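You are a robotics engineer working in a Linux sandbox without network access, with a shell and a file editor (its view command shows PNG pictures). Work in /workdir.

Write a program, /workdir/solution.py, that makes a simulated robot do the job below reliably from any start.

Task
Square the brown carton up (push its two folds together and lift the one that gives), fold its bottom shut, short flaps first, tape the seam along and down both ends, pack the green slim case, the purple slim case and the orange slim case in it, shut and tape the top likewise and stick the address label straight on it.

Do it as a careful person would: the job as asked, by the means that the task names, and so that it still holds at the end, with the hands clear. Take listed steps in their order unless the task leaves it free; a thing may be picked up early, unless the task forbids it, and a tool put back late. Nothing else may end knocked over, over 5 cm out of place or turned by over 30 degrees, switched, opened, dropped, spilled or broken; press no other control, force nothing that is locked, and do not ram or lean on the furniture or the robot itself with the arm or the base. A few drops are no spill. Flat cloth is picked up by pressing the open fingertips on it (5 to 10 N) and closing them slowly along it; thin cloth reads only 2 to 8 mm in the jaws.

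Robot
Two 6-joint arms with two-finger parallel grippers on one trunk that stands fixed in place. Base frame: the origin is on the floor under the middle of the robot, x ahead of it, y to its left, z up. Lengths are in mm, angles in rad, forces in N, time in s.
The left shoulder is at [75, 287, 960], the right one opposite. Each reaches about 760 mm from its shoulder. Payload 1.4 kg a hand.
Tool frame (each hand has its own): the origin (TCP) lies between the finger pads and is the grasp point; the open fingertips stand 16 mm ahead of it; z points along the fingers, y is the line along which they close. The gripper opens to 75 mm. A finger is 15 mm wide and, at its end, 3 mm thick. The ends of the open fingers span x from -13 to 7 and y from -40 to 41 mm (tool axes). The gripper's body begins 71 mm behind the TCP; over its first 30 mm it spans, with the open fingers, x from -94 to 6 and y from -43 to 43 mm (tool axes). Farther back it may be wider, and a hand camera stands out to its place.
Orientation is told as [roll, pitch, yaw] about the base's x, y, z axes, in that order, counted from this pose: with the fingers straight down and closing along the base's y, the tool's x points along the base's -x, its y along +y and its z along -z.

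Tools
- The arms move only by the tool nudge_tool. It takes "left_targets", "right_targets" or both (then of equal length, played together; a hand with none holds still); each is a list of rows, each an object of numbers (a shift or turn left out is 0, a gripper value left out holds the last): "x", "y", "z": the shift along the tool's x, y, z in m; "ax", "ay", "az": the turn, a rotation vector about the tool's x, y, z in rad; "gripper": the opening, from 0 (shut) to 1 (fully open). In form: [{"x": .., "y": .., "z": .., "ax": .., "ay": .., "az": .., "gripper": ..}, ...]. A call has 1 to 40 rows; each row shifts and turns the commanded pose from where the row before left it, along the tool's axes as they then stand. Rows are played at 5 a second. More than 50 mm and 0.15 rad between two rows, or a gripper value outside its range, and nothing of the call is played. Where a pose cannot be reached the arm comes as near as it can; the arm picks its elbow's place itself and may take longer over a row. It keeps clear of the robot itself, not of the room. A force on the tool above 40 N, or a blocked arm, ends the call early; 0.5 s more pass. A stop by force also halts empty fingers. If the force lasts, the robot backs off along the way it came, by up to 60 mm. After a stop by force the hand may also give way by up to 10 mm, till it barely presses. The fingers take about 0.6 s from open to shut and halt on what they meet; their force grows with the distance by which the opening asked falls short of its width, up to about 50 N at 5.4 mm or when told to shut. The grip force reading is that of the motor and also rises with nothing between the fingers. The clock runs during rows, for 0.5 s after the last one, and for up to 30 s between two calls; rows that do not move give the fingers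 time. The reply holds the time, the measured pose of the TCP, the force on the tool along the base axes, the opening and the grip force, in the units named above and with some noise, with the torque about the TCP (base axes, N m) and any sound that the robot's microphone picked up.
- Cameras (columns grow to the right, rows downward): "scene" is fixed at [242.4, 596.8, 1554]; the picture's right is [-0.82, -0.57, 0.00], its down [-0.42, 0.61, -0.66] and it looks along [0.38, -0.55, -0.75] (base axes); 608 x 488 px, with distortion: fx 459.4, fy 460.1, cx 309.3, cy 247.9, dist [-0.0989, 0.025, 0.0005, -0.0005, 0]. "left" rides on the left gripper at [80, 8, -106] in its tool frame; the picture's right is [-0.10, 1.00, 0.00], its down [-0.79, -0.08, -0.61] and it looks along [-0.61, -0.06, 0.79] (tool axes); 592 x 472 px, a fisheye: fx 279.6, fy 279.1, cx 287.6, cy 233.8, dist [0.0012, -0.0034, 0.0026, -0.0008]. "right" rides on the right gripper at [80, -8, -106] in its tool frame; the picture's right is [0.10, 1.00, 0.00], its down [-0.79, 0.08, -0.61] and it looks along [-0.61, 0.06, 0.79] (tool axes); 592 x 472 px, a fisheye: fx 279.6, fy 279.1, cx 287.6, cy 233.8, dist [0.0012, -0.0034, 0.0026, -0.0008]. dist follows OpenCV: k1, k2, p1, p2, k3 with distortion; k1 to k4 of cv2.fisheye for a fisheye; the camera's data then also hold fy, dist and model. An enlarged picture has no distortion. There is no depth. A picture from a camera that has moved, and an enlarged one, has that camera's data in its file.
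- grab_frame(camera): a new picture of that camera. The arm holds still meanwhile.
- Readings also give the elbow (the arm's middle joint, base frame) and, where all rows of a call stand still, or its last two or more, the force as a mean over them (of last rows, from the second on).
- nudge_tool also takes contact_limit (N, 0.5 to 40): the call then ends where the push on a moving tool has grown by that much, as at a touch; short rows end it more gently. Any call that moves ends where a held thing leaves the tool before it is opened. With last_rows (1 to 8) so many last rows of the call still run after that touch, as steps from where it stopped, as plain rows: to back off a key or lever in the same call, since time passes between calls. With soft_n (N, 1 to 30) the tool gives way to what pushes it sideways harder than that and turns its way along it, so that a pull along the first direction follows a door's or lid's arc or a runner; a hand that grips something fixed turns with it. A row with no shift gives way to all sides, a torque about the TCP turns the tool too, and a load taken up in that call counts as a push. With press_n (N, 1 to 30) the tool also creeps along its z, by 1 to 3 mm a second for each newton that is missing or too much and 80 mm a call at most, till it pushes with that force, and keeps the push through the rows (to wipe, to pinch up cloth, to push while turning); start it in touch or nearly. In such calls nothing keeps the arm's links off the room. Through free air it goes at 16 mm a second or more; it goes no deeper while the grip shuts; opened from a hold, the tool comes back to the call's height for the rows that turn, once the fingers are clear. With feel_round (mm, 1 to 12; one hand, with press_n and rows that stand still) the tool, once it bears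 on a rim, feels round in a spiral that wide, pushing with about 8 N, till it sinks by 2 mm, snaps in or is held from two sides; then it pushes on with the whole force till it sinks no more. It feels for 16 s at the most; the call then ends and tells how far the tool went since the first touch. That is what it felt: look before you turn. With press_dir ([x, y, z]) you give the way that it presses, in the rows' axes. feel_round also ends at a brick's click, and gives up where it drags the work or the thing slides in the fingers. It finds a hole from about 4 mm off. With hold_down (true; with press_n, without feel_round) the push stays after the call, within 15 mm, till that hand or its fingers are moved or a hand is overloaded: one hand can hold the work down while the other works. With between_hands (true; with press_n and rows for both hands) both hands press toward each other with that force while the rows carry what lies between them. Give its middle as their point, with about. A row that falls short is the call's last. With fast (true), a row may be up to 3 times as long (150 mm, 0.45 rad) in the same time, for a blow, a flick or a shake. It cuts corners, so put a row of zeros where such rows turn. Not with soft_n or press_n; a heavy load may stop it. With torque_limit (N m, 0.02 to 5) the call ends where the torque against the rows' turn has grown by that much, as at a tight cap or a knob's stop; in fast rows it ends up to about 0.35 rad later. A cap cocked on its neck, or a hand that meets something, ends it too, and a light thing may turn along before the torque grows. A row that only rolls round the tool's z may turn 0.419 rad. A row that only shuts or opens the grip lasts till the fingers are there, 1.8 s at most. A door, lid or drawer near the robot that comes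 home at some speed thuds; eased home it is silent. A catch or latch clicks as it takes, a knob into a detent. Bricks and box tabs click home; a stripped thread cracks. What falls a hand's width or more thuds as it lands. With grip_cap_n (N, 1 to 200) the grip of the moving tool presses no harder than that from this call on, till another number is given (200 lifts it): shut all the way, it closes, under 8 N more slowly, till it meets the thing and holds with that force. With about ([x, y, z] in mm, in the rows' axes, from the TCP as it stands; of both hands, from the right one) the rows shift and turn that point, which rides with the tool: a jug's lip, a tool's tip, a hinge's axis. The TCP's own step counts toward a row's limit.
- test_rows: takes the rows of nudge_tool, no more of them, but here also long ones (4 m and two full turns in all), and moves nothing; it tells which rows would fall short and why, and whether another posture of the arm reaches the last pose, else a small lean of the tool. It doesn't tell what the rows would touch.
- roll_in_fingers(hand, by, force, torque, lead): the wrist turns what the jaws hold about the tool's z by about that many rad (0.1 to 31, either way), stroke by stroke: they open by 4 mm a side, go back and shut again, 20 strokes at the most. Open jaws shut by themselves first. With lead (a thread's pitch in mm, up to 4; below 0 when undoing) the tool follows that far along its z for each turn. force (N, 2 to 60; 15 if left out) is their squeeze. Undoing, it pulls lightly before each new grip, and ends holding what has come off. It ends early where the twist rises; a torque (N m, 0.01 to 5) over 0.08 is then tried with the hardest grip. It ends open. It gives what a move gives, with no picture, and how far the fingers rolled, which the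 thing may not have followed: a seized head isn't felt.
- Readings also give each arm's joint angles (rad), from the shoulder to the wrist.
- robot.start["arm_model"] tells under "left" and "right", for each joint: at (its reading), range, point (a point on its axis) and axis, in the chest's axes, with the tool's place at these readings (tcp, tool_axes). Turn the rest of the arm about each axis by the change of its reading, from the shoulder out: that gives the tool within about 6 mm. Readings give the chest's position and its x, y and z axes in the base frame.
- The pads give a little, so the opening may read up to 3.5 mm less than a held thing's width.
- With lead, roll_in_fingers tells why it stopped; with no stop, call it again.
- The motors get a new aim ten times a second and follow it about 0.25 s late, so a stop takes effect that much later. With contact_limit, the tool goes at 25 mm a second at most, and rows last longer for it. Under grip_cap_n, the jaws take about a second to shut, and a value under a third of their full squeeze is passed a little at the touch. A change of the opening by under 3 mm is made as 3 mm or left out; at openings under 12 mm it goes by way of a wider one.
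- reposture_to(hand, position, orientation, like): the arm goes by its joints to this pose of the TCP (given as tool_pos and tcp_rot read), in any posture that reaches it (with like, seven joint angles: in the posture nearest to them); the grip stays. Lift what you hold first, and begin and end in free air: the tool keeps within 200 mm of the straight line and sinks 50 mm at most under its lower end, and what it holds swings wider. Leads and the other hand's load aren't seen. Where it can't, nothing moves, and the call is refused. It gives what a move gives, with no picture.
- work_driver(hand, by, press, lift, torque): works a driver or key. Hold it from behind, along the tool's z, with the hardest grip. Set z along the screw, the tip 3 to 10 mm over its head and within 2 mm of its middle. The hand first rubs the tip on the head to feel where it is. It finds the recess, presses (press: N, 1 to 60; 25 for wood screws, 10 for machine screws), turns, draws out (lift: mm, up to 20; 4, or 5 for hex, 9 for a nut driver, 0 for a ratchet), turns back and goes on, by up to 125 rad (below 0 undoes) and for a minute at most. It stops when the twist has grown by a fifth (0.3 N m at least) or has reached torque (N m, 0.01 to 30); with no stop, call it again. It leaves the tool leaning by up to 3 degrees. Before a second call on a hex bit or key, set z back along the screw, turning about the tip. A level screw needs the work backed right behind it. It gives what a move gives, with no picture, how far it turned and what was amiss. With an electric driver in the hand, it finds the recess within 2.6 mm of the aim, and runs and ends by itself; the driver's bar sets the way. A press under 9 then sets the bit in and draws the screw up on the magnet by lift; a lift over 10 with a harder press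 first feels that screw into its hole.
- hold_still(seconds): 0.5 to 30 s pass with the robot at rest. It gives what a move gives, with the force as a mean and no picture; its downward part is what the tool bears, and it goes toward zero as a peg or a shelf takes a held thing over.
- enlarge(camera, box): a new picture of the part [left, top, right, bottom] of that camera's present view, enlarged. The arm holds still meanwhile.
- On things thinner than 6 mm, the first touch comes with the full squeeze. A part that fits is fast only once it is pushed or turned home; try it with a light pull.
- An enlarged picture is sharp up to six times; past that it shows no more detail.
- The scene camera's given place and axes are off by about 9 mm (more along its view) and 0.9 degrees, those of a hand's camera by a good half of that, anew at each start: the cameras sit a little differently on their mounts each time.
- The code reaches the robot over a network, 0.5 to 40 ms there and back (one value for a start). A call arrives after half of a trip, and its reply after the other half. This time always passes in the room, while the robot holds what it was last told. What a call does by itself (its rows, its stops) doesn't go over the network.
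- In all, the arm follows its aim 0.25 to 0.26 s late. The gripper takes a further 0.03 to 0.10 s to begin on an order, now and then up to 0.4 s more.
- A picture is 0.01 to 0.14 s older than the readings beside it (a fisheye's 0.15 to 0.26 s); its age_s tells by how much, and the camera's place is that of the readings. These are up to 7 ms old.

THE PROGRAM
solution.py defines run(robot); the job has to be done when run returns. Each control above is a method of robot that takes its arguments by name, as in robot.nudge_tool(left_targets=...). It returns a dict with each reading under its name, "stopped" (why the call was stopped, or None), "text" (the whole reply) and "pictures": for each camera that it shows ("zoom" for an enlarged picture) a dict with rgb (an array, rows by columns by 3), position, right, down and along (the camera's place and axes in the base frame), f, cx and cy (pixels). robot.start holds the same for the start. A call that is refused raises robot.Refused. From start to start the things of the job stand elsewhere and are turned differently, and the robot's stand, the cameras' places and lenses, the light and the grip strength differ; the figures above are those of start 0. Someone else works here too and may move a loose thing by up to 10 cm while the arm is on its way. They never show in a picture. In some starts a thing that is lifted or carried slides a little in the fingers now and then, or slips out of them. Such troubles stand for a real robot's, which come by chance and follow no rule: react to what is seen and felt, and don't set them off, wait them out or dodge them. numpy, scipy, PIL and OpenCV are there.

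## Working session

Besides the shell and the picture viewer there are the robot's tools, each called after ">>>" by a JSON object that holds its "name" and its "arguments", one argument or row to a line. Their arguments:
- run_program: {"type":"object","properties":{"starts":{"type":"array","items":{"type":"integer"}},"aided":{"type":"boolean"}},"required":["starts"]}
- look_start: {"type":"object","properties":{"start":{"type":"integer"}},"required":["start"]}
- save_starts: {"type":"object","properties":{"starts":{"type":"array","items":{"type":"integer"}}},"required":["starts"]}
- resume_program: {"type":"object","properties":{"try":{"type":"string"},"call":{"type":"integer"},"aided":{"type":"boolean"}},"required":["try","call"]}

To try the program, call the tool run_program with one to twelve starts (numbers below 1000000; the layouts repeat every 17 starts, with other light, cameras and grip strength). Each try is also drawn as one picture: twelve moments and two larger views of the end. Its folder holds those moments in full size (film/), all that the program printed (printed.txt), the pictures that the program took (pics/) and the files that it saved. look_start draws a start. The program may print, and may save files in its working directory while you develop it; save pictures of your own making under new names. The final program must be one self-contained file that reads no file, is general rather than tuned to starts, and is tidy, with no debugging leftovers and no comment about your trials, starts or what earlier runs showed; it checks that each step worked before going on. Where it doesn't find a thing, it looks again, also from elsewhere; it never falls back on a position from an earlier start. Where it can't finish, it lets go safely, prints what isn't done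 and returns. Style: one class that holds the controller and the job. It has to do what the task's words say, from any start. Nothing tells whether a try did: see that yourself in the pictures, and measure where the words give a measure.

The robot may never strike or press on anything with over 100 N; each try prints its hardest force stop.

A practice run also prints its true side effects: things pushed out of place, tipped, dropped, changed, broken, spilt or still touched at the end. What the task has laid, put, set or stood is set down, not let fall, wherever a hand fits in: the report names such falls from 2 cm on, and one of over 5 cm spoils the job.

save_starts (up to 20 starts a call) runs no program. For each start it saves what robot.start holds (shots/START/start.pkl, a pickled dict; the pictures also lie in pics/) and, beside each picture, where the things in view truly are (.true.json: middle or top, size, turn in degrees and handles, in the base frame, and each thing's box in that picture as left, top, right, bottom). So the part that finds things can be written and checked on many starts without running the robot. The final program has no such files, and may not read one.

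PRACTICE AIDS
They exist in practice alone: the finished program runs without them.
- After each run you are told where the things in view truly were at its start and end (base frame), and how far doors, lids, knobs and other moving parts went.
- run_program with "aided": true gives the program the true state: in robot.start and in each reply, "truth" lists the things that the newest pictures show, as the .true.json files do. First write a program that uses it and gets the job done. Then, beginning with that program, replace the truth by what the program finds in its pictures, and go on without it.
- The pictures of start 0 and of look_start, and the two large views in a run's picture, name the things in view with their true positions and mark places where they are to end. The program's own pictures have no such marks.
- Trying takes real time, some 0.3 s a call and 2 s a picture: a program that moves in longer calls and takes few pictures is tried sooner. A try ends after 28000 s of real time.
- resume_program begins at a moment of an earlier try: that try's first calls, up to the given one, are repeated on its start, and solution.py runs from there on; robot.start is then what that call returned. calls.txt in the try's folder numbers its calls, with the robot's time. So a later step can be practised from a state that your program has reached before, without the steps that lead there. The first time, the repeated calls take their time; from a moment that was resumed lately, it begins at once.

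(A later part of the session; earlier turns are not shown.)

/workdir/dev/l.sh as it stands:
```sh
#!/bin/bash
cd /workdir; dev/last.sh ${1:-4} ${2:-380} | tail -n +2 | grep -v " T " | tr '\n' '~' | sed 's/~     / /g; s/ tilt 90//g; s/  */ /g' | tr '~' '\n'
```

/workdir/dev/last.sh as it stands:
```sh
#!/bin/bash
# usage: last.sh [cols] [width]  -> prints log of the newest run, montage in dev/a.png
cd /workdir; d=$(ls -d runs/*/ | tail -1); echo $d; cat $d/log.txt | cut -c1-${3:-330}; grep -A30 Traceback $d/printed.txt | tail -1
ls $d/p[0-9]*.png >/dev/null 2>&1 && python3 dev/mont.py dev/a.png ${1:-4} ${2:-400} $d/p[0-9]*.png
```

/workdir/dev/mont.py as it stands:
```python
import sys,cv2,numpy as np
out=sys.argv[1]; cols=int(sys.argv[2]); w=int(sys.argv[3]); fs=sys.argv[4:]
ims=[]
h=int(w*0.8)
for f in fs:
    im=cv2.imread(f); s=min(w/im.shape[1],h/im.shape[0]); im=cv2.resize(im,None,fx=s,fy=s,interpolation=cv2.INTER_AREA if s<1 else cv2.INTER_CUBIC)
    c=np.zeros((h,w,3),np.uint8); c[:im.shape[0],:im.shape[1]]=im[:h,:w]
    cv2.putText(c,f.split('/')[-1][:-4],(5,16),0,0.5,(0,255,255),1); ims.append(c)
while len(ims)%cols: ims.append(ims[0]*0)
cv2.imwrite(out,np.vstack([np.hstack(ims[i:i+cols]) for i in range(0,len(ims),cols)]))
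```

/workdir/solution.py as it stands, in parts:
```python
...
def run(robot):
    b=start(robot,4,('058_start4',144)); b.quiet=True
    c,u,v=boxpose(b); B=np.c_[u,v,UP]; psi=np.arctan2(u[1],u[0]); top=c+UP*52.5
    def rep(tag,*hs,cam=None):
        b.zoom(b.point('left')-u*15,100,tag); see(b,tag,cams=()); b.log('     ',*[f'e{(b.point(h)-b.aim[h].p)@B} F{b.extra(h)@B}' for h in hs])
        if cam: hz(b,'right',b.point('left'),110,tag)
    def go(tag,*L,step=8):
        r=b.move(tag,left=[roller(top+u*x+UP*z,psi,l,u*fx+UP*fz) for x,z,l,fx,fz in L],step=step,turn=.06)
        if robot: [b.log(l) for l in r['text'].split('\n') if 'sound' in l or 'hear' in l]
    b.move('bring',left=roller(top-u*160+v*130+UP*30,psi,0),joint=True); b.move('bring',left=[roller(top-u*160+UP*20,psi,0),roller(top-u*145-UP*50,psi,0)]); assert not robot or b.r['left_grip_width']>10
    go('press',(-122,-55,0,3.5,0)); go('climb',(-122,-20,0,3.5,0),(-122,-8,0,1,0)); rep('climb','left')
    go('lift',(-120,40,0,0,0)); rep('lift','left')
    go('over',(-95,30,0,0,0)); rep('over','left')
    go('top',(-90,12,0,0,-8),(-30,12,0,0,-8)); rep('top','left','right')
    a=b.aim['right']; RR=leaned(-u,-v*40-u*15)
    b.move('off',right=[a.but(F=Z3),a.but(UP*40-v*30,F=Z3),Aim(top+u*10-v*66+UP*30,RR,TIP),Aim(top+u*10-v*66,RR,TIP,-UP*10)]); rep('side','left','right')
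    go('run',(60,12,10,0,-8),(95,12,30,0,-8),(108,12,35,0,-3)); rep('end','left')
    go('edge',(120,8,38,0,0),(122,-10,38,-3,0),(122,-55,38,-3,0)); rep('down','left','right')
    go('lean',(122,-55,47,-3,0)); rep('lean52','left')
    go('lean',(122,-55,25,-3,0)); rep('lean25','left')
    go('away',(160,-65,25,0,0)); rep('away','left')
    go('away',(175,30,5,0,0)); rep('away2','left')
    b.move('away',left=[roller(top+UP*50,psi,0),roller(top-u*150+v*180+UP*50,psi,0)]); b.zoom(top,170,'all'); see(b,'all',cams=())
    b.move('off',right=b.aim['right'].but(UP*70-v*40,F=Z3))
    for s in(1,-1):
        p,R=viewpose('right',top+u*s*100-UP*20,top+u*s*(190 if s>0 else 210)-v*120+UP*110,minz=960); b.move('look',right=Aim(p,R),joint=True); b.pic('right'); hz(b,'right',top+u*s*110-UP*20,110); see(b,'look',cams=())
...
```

View /workdir/start0/pics/000_scene.png

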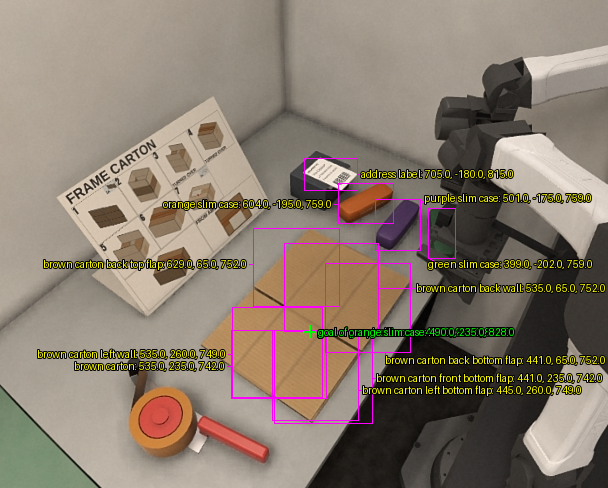

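```bash
cd /workdir && python3 dev/mont.py dev/a.png 3 520 runs/058_start4/p133_left.png runs/058_start4/p141_left.png runs/058_start4/p152_near.png runs/058_start4/p161_top.png runs/060_start4/p149_climb.png runs/058_start4/film/10_230s.png
```

```text
(no output)
```

View /workdir/dev/a.png

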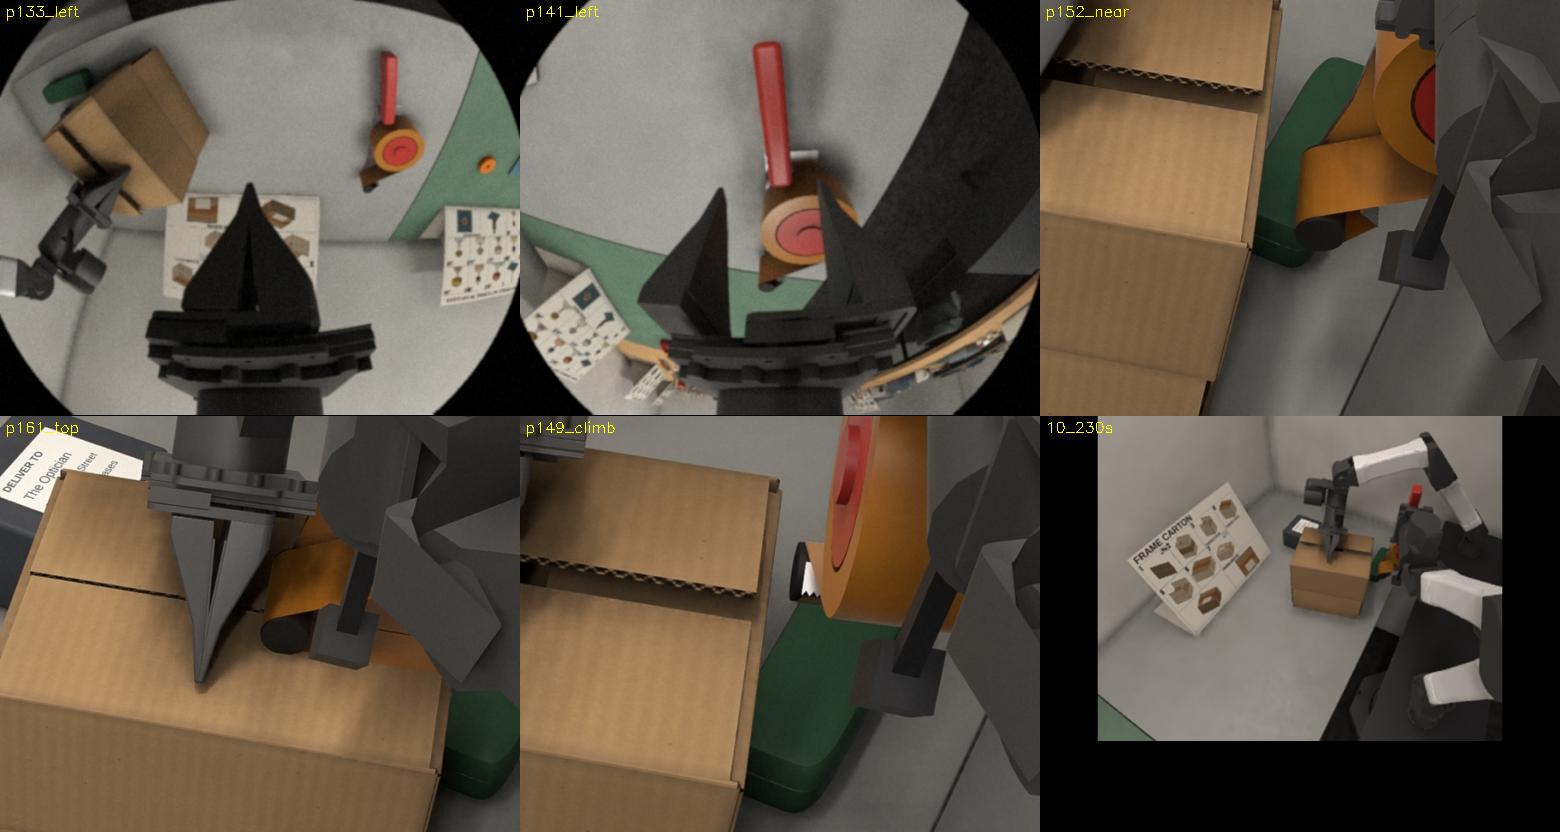

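```bash
cd /workdir && ls runs/060_start4/film runs/059_start4/film; cat runs/059_start4/printed.txt | tail -20 | cut -c1-300; python3 - <<'E'
import pickle,sys
sys.path.insert(0,'dev')
import numpy as np
for t in ('058_start4','060_start4'):
    for e in pickle.load(open(f'runs/{t}/hist.pkl','rb')):
        if 135<=e['n']<=150 and e['tag']!='pic':
            r=e['r']; print(t[:3],e['n'],e['tag'],r['clock'],r['left_grip_width'],r['left_grip_force'],r['left_force'],r['left_wrist_torque'],r['left_tool_pos'])
E
python3 dev/mont.py dev/a.png 4 390 runs/060_start4/film/0[0-3]*.png runs/059_start4/film/0[0-3]*.png
```

```text
runs/059_start4/film:
00_190s.png
01_190s.png
02_205s.png
03_205s.png
04_218s.png
05_218s.png
06_229s.png
07_229s.png
08_243s.png
09_243s.png
10_252s.png
11_252s.png

runs/060_start4/film:
00_190s.png
01_204s.png
02_204s.png
03_217s.png
04_228s.png
05_228s.png
06_245s.png
07_245s.png
08_258s.png
09_275s.png
10_275s.png
11_280s.png
Traceback (most recent call last):
  File "solution.py", line 18, in run
    go('run',(60,12,10,0,-8),(95,12,30,0,-8),(108,12,35,0,-3)); rep('end','left')
    ~~^^^^^^^^^^^^^^^^^^^^^^^^^^^^^^^^^^^^^^^^^^^^^^^^^^^^^^^^
  File "solution.py", line 10, in go
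    r=b.move(tag,left=[roller(top+u*x+UP*z,psi,l,u*fx+UP*fz) for x,z,l,fx,fz in L],step=step,turn=.06)
  File "/workdir/dev/mo.py", line 65, in move
    if 'out of reach' in r['text']: raise RuntimeError('reach '+tag+str([l for l in r['text'].split(chr(10)) if 'reach' in l]))
                                    ^^^^^^^^^^^^^^^^^^^^^^^^^^^^^^^^^^^^^^^^^^^^^^^^^^^^^^^^^^^^^^^^^^^^^^^^^^^^^^^^^^^^^^^^^^^
RuntimeError: reach run['left hand out of reach, approached as far as the arm can: row 16 (row 16: the arm is stretched; short by 17.0 mm and 0.035 rad)']
058 135 gun 197.2 55.1 0.0 [0.8, -0.4, 1.7] [-0.1, 0.03, 0.03] [397.0, 454.9, 763.6]
058 136 grip 199.0 21.8 53.9 [-0.4, -1.2, 3.4] [-0.11, 0.09, -0.02] [397.9, 455.7, 762.9]
058 137 turn 204.5 21.8 53.7 [-1.1, 1.4, -3.0] [-0.47, -0.16, -0.04] [401.5, 377.5, 768.1]
058 138 set 205.5 21.8 53.8 [-1.1, 1.7, 4.4] [-0.08, -0.18, 0.0] [400.3, 376.8, 764.3]
058 139 grip 207.9 54.8 0.0 [-0.8, 0.2, -0.7] [0.04, -0.01, -0.01] [400.6, 377.3, 764.8]
058 140 by 209.7 54.8 0.1 [-0.3, 1.3, -1.5] [-0.02, -0.05, 0.02] [401.4, 376.7, 875.5]
058 142 gun 217.7 54.8 0.0 [-0.4, 0.8, 1.4] [-0.08, 0.06, 0.07] [386.9, 406.8, 764.5]
058 143 grip 219.6 21.8 54.1 [-0.1, 1.1, 3.4] [-0.36, 0.15, 0.02] [389.3, 407.1, 764.3]
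058 144 by 221.8 21.8 54.0 [0.4, -0.1, -5.6] [-0.31, -0.27, -0.01] [392.3, 407.7, 896.9]
058 145 bring 226.9 21.8 53.7 [1.6, 1.4, -0.5] [0.08, -0.01, 0.06] [205.1, 70.3, 1156.9]
058 146 bring 229.5 21.8 53.9 [-0.1, -1.3, -1.7] [0.15, -0.03, 0.06] [258.7, -54.4, 1067.1]
058 147 settle 230.5 21.8 54.1 [-0.2, -0.1, -0.2] [0.11, 0.03, -0.06] [258.7, -55.2, 1069.1]
058 148 settle 231.4 21.8 53.8 [0.6, -0.5, -1.5] [-0.02, -0.04, -0.08] [258.1, -54.2, 1065.5]
058 149 settle 232.4 21.8 54.3 [-1.7, 3.0, -6.7] [-0.04, -0.09, -0.04] [258.9, -54.4, 1065.8]
058 150 settle 233.4 21.8 54.0 [1.2, 0.1, -7.9] [-0.04, -0.12, -0.03] [259.2, -54.0, 1066.0]
060 135 gun 197.2 55.1 0.0 [0.8, -0.4, 1.7] [-0.1, 0.03, 0.03] [397.0, 454.9, 763.6]
060 136 grip 199.0 21.8 53.9 [-0.4, -1.2, 3.4] [-0.11, 0.09, -0.02] [397.9, 455.7, 762.9]
060 137 turn 204.5 21.8 53.7 [-1.1, 1.4, -3.0] [-0.47, -0.16, -0.04] [401.5, 377.5, 768.1]
060 138 set 205.5 21.8 53.8 [-1.1, 1.7, 4.4] [-0.08, -0.18, 0.0] [400.3, 376.8, 764.3]
060 139 grip 207.9 54.8 0.0 [-0.8, 0.2, -0.7] [0.04, -0.01, -0.01] [400.6, 377.3, 764.8]
060 140 by 209.7 54.8 0.1 [-0.3, 1.3, -1.5] [-0.02, -0.05, 0.02] [401.4, 376.7, 875.5]
060 142 gun 217.7 54.8 0.0 [-0.4, 0.8, 1.4] [-0.08, 0.06, 0.07] [386.9, 406.8, 764.5]
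060 143 grip 219.6 21.8 54.1 [-0.1, 1.1, 3.4] [-0.36, 0.15, 0.02] [389.3, 407.1, 764.3]
060 144 by 221.8 21.8 54.0 [0.4, -0.1, -5.6] [-0.31, -0.27, -0.01] [392.3, 407.7, 896.9]
060 145 bring 225.8 33.7 54.0 [0.9, 1.2, -1.3] [-0.02, 0.01, 0.02] [205.6, 68.3, 1157.6]
060 146 bring 228.4 33.7 54.0 [-1.1, -0.4, -1.1] [0.05, -0.01, 0.05] [259.0, -56.5, 1069.7]
060 147 press 229.8 33.7 53.7 [-5.7, 3.4, -4.8] [0.01, 0.23, 0.01] [293.3, -46.6, 1073.2]
060 148 climb 231.9 33.7 53.8 [-0.4, 0.4, -8.3] [-0.14, -0.1, 0.04] [287.1, -47.6, 1119.5]
060 150 lift 234.2 33.7 54.3 [-0.6, -0.7, -7.8] [-0.1, -0.12, 0.06] [283.3, -48.9, 1165.9]
```

View /workdir/dev/a.png

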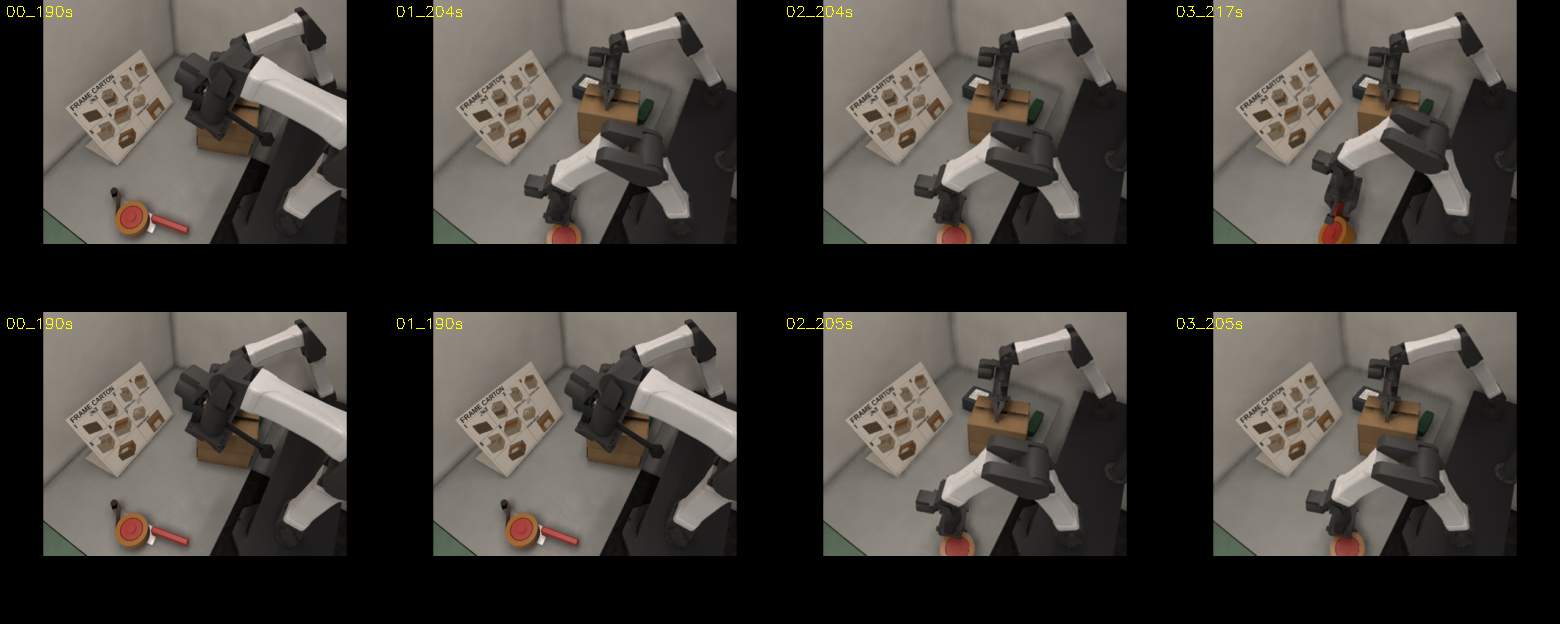

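```bash
cd /workdir && python3 - <<'E'
import cv2,numpy as np
L=['058_start4/film/08_205s','058_start4/film/09_218s','060_start4/film/01_204s','060_start4/film/03_217s','059_start4/film/02_205s','059_start4/film/04_218s']
o=[]
for f in L:
    im=cv2.imread(f'runs/{f}.png'); print(im.shape)
    c=cv2.resize(im[280:488,170:400],None,fx=2,fy=2,interpolation=cv2.INTER_CUBIC); cv2.putText(c,f[:3]+f[-5:],(5,15),0,.6,(0,255,255),1); o.append(c)
cv2.imwrite('dev/a.png',np.vstack([np.hstack(o[0::2]),np.hstack(o[1::2])]))
E
tail -30 runs/060_start4/calls.txt | head -3; sed -n 130,146p runs/060_start4/calls.txt
```

```text
(400, 640, 3)
(400, 640, 3)
(400, 640, 3)
(400, 640, 3)
(400, 640, 3)
(400, 640, 3)
149 232.0 s enlarge
150 234.2 s nudge_tool
151 234.2 s enlarge
130 192.3 s grab_frame
131 192.3 s enlarge
132 192.4 s grab_frame
133 192.5 s grab_frame
134 195.7 s nudge_tool
135 197.2 s nudge_tool
136 199.0 s nudge_tool
137 204.4 s nudge_tool
138 205.4 s nudge_tool
139 206.9 s nudge_tool
140 208.7 s nudge_tool
141 208.8 s grab_frame
142 216.8 s nudge_tool
143 218.5 s nudge_tool
144 220.7 s nudge_tool
145 225.8 s nudge_tool
146 228.4 s nudge_tool
```

View /workdir/dev/a.png

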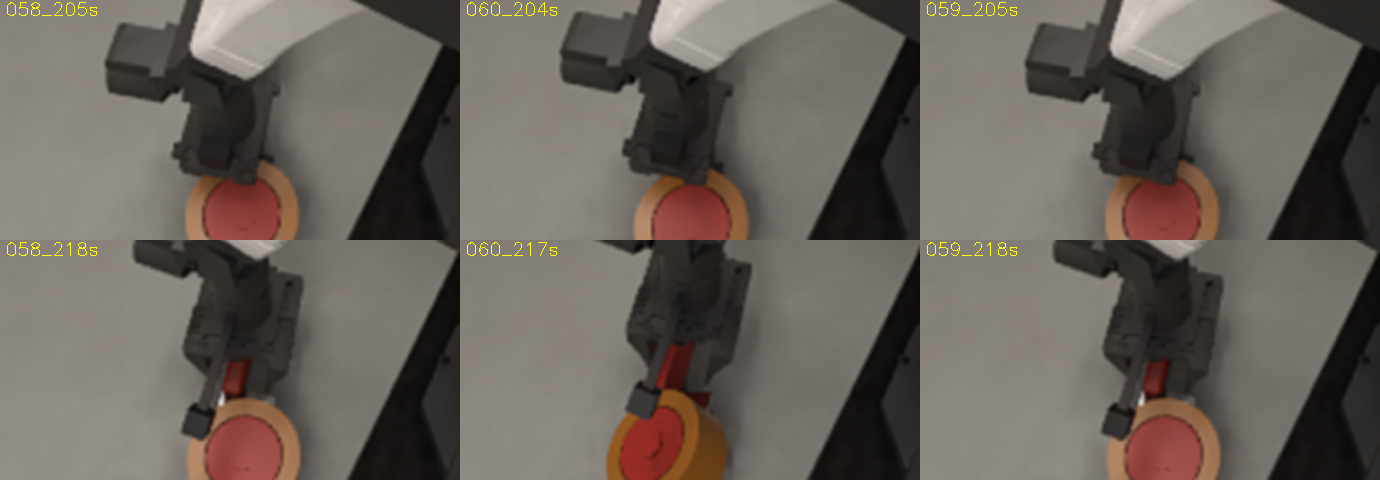

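```bash
cd /workdir
sed -i "s/b=start(robot,4,('058_start4',144)); b.quiet=True/b=start(robot,4,('058_start4',133)); b.quiet=True; fetch_gun(b)/; s/assert not robot or b.r\['left_grip_width'\]>10/assert not robot or 15<b.r['left_grip_width']<26/" solution.py && python3 solution.py | grep -E "!!|Error" 
```

```text
   !! margin gun left -0.82 [-0.44, 0.45, 1.84, 0.85, 1.57, 2.88]Traceback (most recent call last):
  File "/workdir/solution.py", line 29, in <module>
    if __name__=='__main__': run(None)
                             ~~~^^^^^^
  File "/workdir/solution.py", line 4, in run
    b=start(robot,4,('058_start4',133)); b.quiet=True; fetch_gun(b)
                                                       ~~~~~~~~~^^^
  File "/workdir/dev/job.py", line 133, in fetch_gun
    b.move('gun',left=[Aim(p+UP*100,Rz(D(20))@R0),Aim(p+UP*100,R),Aim(p,R)]); b.grip(h,0,rows=4); b.load[h]=(5,GCOM); b.by(h,UP*130)
    ~~~~~~^^^^^^^^^^^^^^^^^^^^^^^^^^^^^^^^^^^^^^^^^^^^^^^^^^^^^^^^^^^^^^^^^^
  File "/workdir/dev/mo.py", line 63, in move
    if worst<-0.03: raise RuntimeError('margin '+tag)
                    ^^^^^^^^^^^^^^^^^^^^^^^^^^^^^^^^^
RuntimeError: margin gun
```

>>> {"name": "resume_program", "arguments": {
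  "try": "058_start4",
  "call": 133,
  "aided": true
}}

```text
start 4: the program ran to its end; ended at 281 s after 45 calls; force stops 0; side effects: parcel gun is still touched; parcel back bottom is still touched; picture: runs/061_start4/film.png
truly, at the start (base frame, mm): brown carton middle [435.0, 235.0, 742.0], turned -90.0 degrees; green slim case middle [317.0, -175.0, 759.0], turned -90.0 degrees; brown carton inside top [390.0, 235.0, 828.0], turned -90.0 degrees; purple slim case middle [401.0, -175.0, 759.0], turned -90.0 degrees; orange slim case middle [485.0, -175.0, 759.0], turned -90.0 degrees; address label middle [605.0, -180.0, 815.0], turned -90.0 degrees; brown carton right bottom flap middle [345.0, 40.0, 745.0], turned to -0.0 degrees (shut 90.0, open 0.0); brown carton back bottom flap middle [341.0, 65.0, 752.0], turned to 0.0 degrees (shut 90.0, open 0.0); brown carton back wall middle [435.0, 65.0, 752.0], turned to 178.0 degrees (shut 90.0, open 0.0); brown carton front bottom flap middle [341.0, 235.0, 742.0], turned to 0.0 degrees (shut 90.0, open 0.0); brown carton left bottom flap middle [345.0, 260.0, 749.0], turned to 0.0 degrees (shut 90.0, open 0.0); brown carton back top flap middle [529.0, 65.0, 752.0], turned to 0.0 degrees (shut 90.0, open 0.0); brown carton left wall middle [435.0, 260.0, 749.0], turned to 2.0 degrees (shut 90.0, open 0.0); label feeder middle [631.0, -180.0, 777.0], turned -90.0 degrees; brown carton front top flap middle [529.0, 235.0, 742.0], turned to 0.0 degrees (shut 90.0, open 0.0); brown carton left top flap middle [525.0, 260.0, 749.0], turned to 0.0 degrees (shut 90.0, open 0.0)
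truly, at the end (base frame, mm): brown carton middle [296.0, 81.0, 882.0], turned -157.0 degrees; green slim case middle [321.0, -191.0, 759.0], turned -90.0 degrees; brown carton inside top [325.0, 0.0, 928.0], turned -157.0 degrees; purple slim case middle [403.0, -179.0, 759.0], turned -91.0 degrees; orange slim case middle [485.0, -175.0, 759.0], turned -90.0 degrees; address label middle [605.0, -180.0, 815.0], turned -90.0 degrees; red tape gun middle [186.0, 111.0, 1123.0], turned -61.0 degrees; brown carton back bottom flap middle [342.0, -40.0, 934.0], turned to 90.3 degrees (shut 90.0, open 0.0); brown carton back wall middle [363.0, -79.0, 885.0], turned to 89.9 degrees (shut 90.0, open 0.0); brown carton right bottom flap middle [262.0, -26.0, 924.0], turned to 90.0 degrees (shut 90.0, open 0.0); brown carton left bottom flap middle [388.0, 26.0, 936.0], turned to 90.0 degrees (shut 90.0, open 0.0); brown carton front bottom flap middle [308.0, 40.0, 933.0], turned to 90.2 degrees (shut 90.0, open 0.0); brown carton right wall middle [227.0, -42.0, 873.0], turned to 90.1 degrees (shut 90.0, open 0.0); brown carton left wall middle [432.0, 44.0, 894.0], turned to 90.1 degrees (shut 90.0, open 0.0); brown carton back top flap middle [368.0, -68.0, 792.0], turned to 11.9 degrees (shut 90.0, open 0.0); brown carton right top flap middle [236.0, -39.0, 784.0], turned to 1.2 degrees (shut 90.0, open 0.0)
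truly, parts that move: brown carton right bottom flap turns from 90 (shut) to 0 (open) degrees: -0 at the start, -0 to 90 on the way, 90 at the end; brown carton back bottom flap turns from 90 (shut) to 0 (open) degrees: 0 at the start, 0 to 90.3 on the way, 90.3 at the end; brown carton back wall turns from 90 (shut) to 0 (open) degrees: 178 at the start, 89.9 to 178 on the way, 89.9 at the end; brown carton front bottom flap turns from 90 (shut) to 0 (open) degrees: 0 at the start, 0 to 90.3 on the way, 90.2 at the end; brown carton left bottom flap turns from 90 (shut) to 0 (open) degrees: 0 at the start, 0 to 90 on the way, 90 at the end; brown carton back top flap turns from 90 (shut) to 0 (open) degrees: 0 at the start, 0 to 11.9 on the way, 11.9 at the end; brown carton left wall turns from 90 (shut) to 0 (open) degrees: 2 at the start, 2 to 90.1 on the way, 90.1 at the end; brown carton front top flap turns from 90 (shut) to 0 (open) degrees: 0 at the start, -5.6 to 0.9 on the way, 0.1 at the end
```

```bash
cd /workdir && dev/l.sh 4 390
```

```text
climb t233 [432.5 -8.2 876. ] psi 16 l 90 r 90 f 90 b 82 sq 90 e[ 4.8 -8.3 13.9] F[ 1. 0.1 -1.3]
lift t235 [432.5 -8.2 876. ] psi 16 l 90 r 90 f 90 b 82 sq 90 e[ 0.2 -5.8 10.2] F[ 0.3 -0.1 -1.2]
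over t237 [432.5 -8.2 876. ] psi 16 l 90 r 90 f 90 b 82 sq 90 e[-1.6 -4.5 5.4] F[ 0.3 0.7 -0.3]
heard: rip, rip
top t240 [432.5 -8. 876. ] psi 16 l 90 r 90 f 90 b 90 sq 90 e[-13.6 -2.8 -0.1] F[ 1.1 1. -8.2] e[-11.8 1.5 -3. ] F[ 1.3 -0.1 -15. ]
side t246 [430.2 -0.2 876. ] psi 16 l 90 r 90 f 90 b 90 sq 90 e[-7.9 -7.4 0.9] F[ 0.4 3.8 -6.5] e[-6.5 -1.9 0.4] F[ 1. 1.2 -10.9]
heard: snap
end t251 [429.8 0.2 876. ] psi 16 l 90 r 90 f 90 b 90 sq 90 e[-0.2 -0.7 -2.6] F[ 0.1 0.3 -2.5]
down t254 [429.8 0.2 876. ] psi 16 l 90 r 90 f 90 b 90 sq 90 e[-57.5 2.4 57.5] F[ 0.4 0.4 -9.4] e[-6.4 -0.9 0.4] F[ 0.9 1. -10.7]
lean52 t255 [429.8 0.2 876. ] psi 16 l 90 r 90 f 90 b 90 sq 90 e[-50.7 4.7 57.8] F[ 0. 0.2 -8.2]
lean25 t258 [429.8 0.2 876. ] psi 16 l 90 r 90 f 90 b 90 sq 90 e[-61. -1. 60.6] F[ 1.5 -0.6 -12.4]
away t259 [429.5 1. 876. ] psi 16 l 90 r 90 f 90 b 90 sq 90 e[-2.5 1.4 -0.4] F[ 0.2 -0.4 -0. ]
away2 t263 [429.5 1. 876. ] psi 16 l 90 r 90 f 90 b 90 sq 90 e[ 6.9 -3.6 -0.6] F[-0.8 1.4 0.8]
all t267 [429.5 1. 876. ] psi 16 l 90 r 90 f 90 b 90 sq 90
look t275 [429.2 1.2 876. ] psi 16 l 90 r 90 f 90 b 90 sq 90
look t281 [329.8 1. 883.5] psi 23 l 90 r 90 f 90 b 90 sq 90 tilt 89
```

View /workdir/dev/a.png

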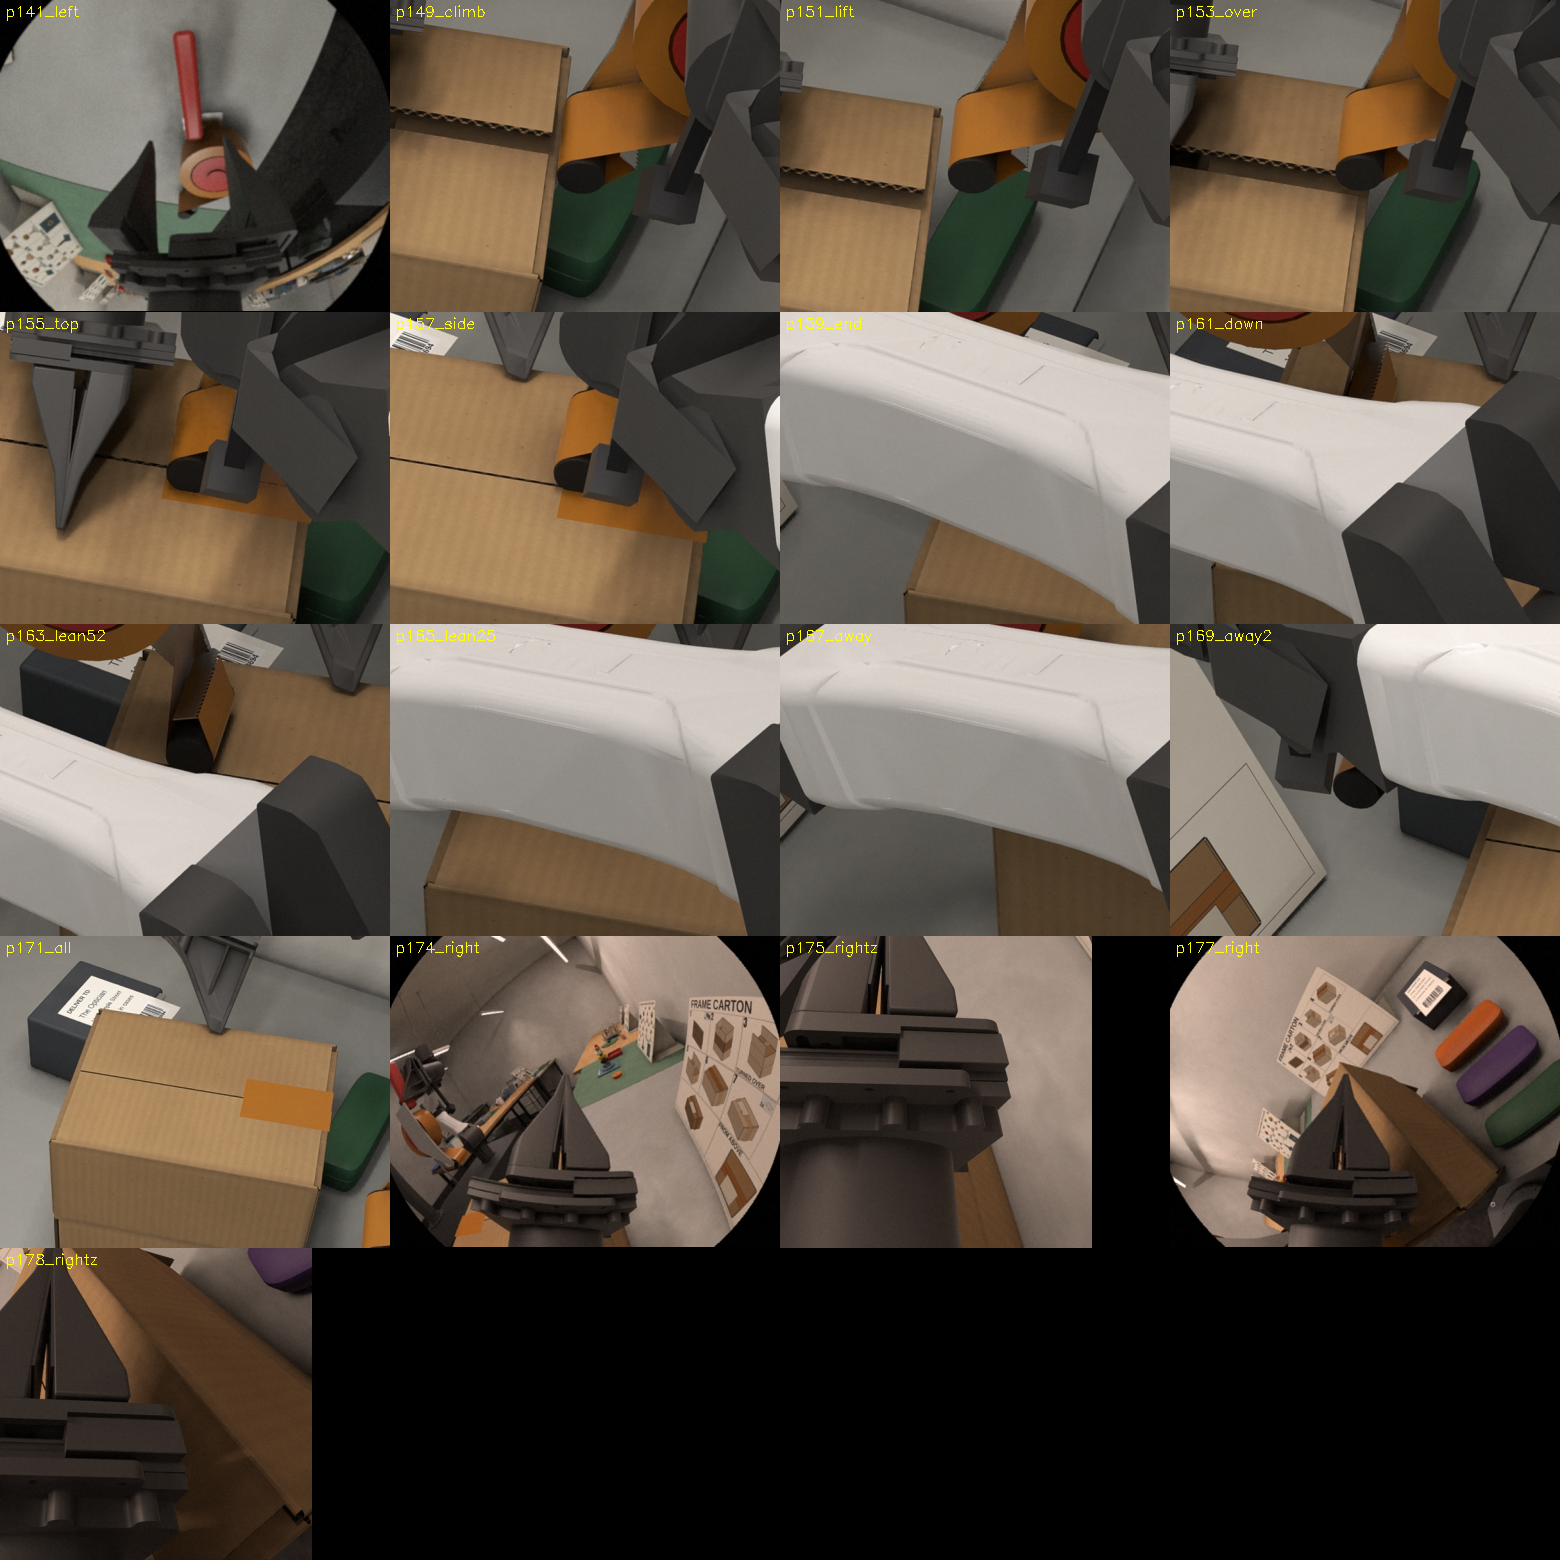

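```bash
cd /workdir
ls runs/061_start4/film; python3 - <<'E'
import pickle
for e in pickle.load(open('/workdir/runs/061_start4/hist.pkl','rb')):
    if 146<=e['n']<=168 and e['tag']!='pic':
        r=e['r']; print(e['n'],e['tag'],r['clock'],r['left_grip_width'],r['left_force'],r['left_tool_pos'],r['left_tcp_rot'],{k:v for k,v in r.items() if 'hear' in k or 'sound' in k},[l for l in r['text'].split('\n') if 'heard' in l])
E
python3 dev/mont.py dev/a.png 2 760 runs/061_start4/p157_side.png runs/061_start4/p163_lean52.png runs/061_start4/p171_all.png runs/061_start4/p151_lift.png
```

```text
00_190s.png
01_204s.png
02_204s.png
03_218s.png
04_230s.png
05_230s.png
06_246s.png
07_246s.png
08_259s.png
09_275s.png
10_275s.png
11_281s.png
146 bring 229.6 21.8 [-2.1, 0.7, -2.0] [258.7, -56.2, 1067.7] [-1.903, -1.564, 0.595] {} []
147 press 231.0 21.8 [-7.0, 2.1, -5.2] [283.2, -49.7, 1067.2] [2.351, -1.546, 2.642] {} []
148 climb 233.2 21.8 [-1.3, -1.4, -8.0] [282.2, -50.2, 1119.9] [2.628, -1.524, 2.356] {} []
150 lift 235.4 21.8 [0.6, -1.3, -6.1] [281.4, -50.2, 1164.7] [2.686, -1.541, 2.29] {} []
152 over 237.0 21.8 [-2.4, 1.0, -2.9] [306.1, -44.6, 1150.3] [3.025, -1.557, 1.953] {} []
154 top 240.1 21.8 [-3.9, 1.1, 3.2] [364.5, -28.6, 1128.1] [-1.599, -1.532, 0.274] {'heard': 'rip, rip'} ['heard: rip, rip']
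156 off 245.9 21.8 [-0.1, 1.0, 3.7] [369.3, -29.2, 1128.9] [-1.995, -1.536, 0.662] {'heard': 'rip'} ['heard: rip']
158 run 250.8 21.8 [-11.6, 1.2, -5.3] [610.8, 40.5, 1111.2] [-1.567, -0.969, 0.265] {'heard': 'snap'} ['heard: snap']
160 edge 253.8 21.8 [8.7, -0.9, 8.9] [613.9, 40.4, 1075.0] [-1.587, -0.679, 0.229] {'heard': 'snap'} []
162 lean 255.3 21.8 [-11.2, 0.6, 1.3] [633.8, 42.4, 1062.8] [-1.576, -0.583, 0.194] {'heard': 'snap'} []
164 lean 257.5 21.8 [5.9, 0.2, 9.6] [567.4, 27.7, 1106.6] [-1.616, -0.96, 0.238] {'heard': 'snap'} []
166 away 259.3 21.8 [-7.0, 0.6, -4.8] [629.9, 47.8, 1046.6] [-1.571, -1.133, 0.255] {'heard': 'snap'} []
168 away 262.8 21.8 [8.9, -0.7, -2.3] [588.8, 33.0, 1146.5] [-1.644, -1.494, 0.347] {'heard': 'snap'} []
```

View /workdir/dev/a.png

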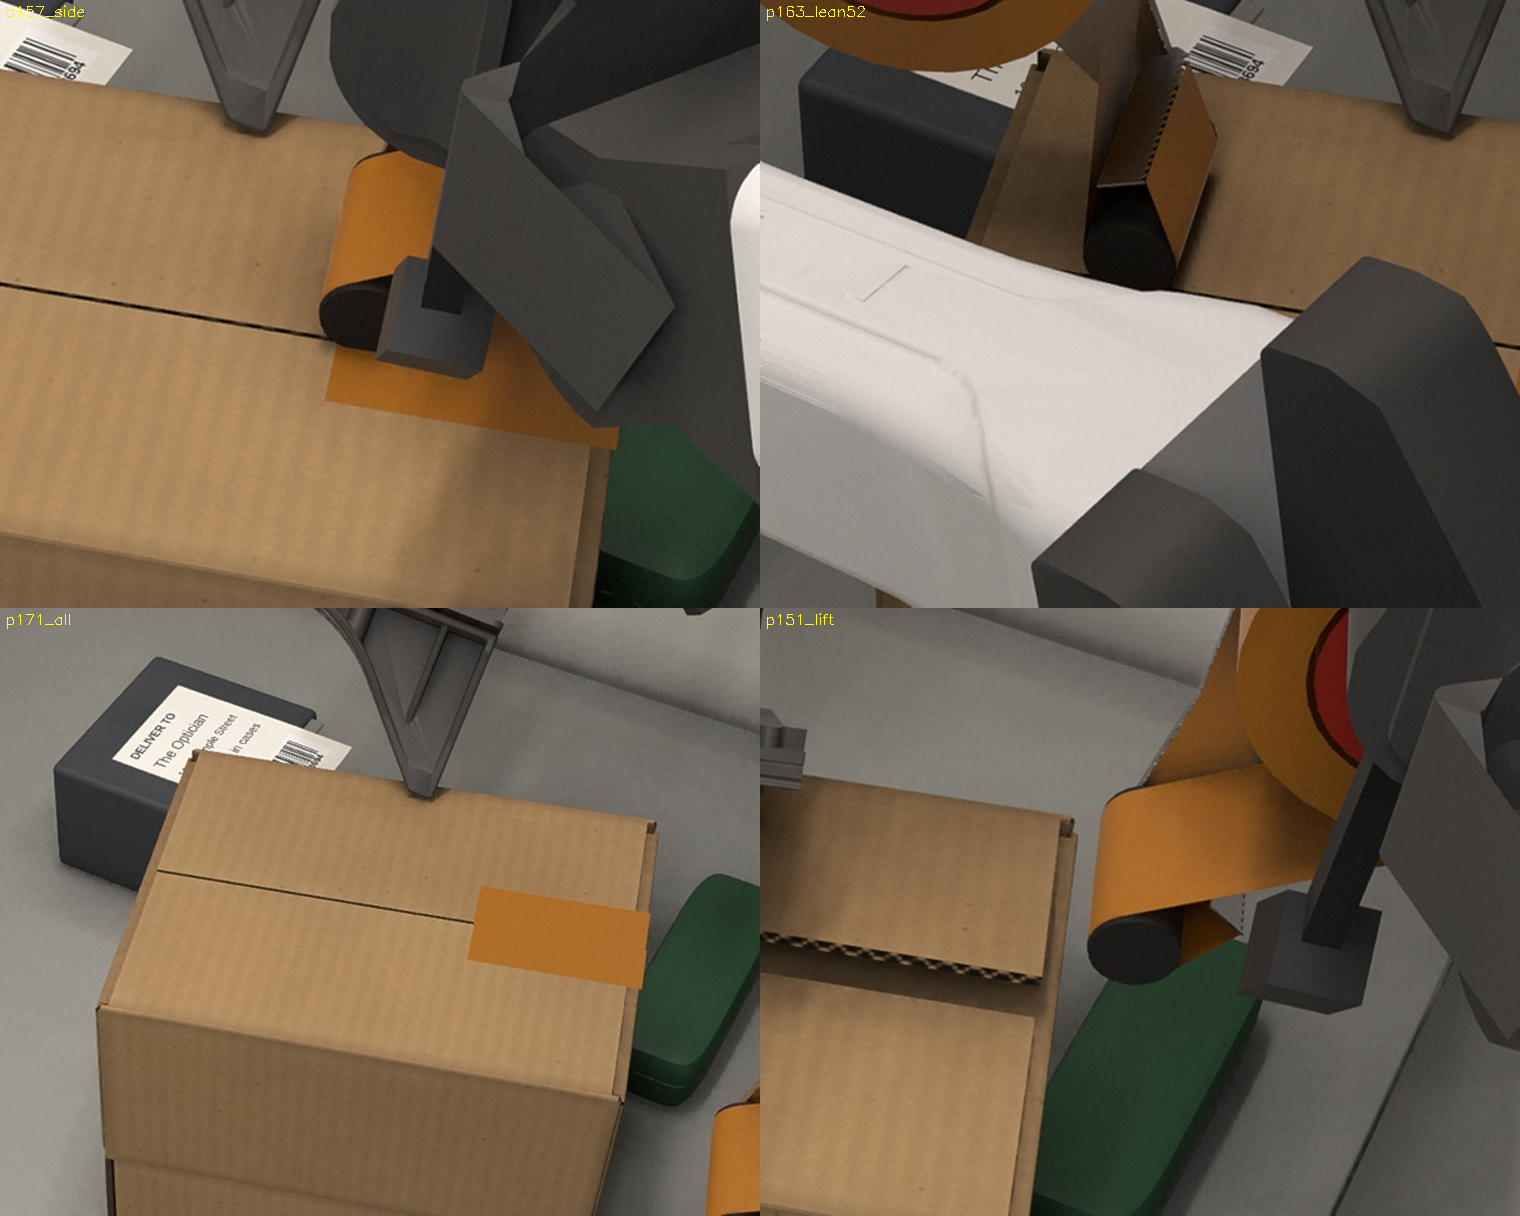

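```bash
cd /workdir && python3 - <<'E'
import pickle
for e in pickle.load(open('/workdir/runs/058_start4/hist.pkl','rb')):
    if 150<=e['n']<=168 and e['tag']!='pic':
        r=e['r']; print(e['n'],e['tag'],[l for l in r['text'].split('\n') if 'heard' in l])
p=pickle.load(open('/workdir/runs/061_start4/p155_top.pkl','rb'))
for t in p['truth']:
    if 'gun' in t['name'] or t['name']=='brown carton': print(t)
print({k:v for k,v in p.items() if k not in('rgb','truth')})
E
python3 dev/mont.py dev/a.png 3 520 runs/058_start4/p15[47]_right.png runs/058_start4/p160_right.png runs/058_start4/p155_press.png runs/058_start4/p158_up.png runs/058_start4/p161_top.png
```

```text
150 settle []
153 press ['heard: rip']
156 up ['heard: rip']
159 edge ['heard: rip, rip']
{'name': 'brown carton', 'centre': [409.0, 76.0, 876.0], 'size': [220.0, 101.0, 4.0], 'yaw': -164.0, 'tilt': 90, 'foot_top_z': [826.0, 927.0]}
{'name': 'red tape gun', 'centre': [345.0, -37.0, 1085.0], 'size': [307.0, 125.0, 58.0], 'yaw': -129.0, 'tilt': 92, 'foot_top_z': [927.0, 1243.0], 'handles': [[366.0, -27.0, 1177.0]]}
{'position': array([ 192.4,  602.2, 1554.8]), 'right': array([-0.8756, -0.4831,  0.    ]), 'down': array([-0.3657,  0.6628, -0.6534]), 'along': array([ 0.3157, -0.5721, -0.757 ]), 'f': 2652.6, 'cx': -121.7, 'cy': 494.8, 'age_s': 0.037}
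```

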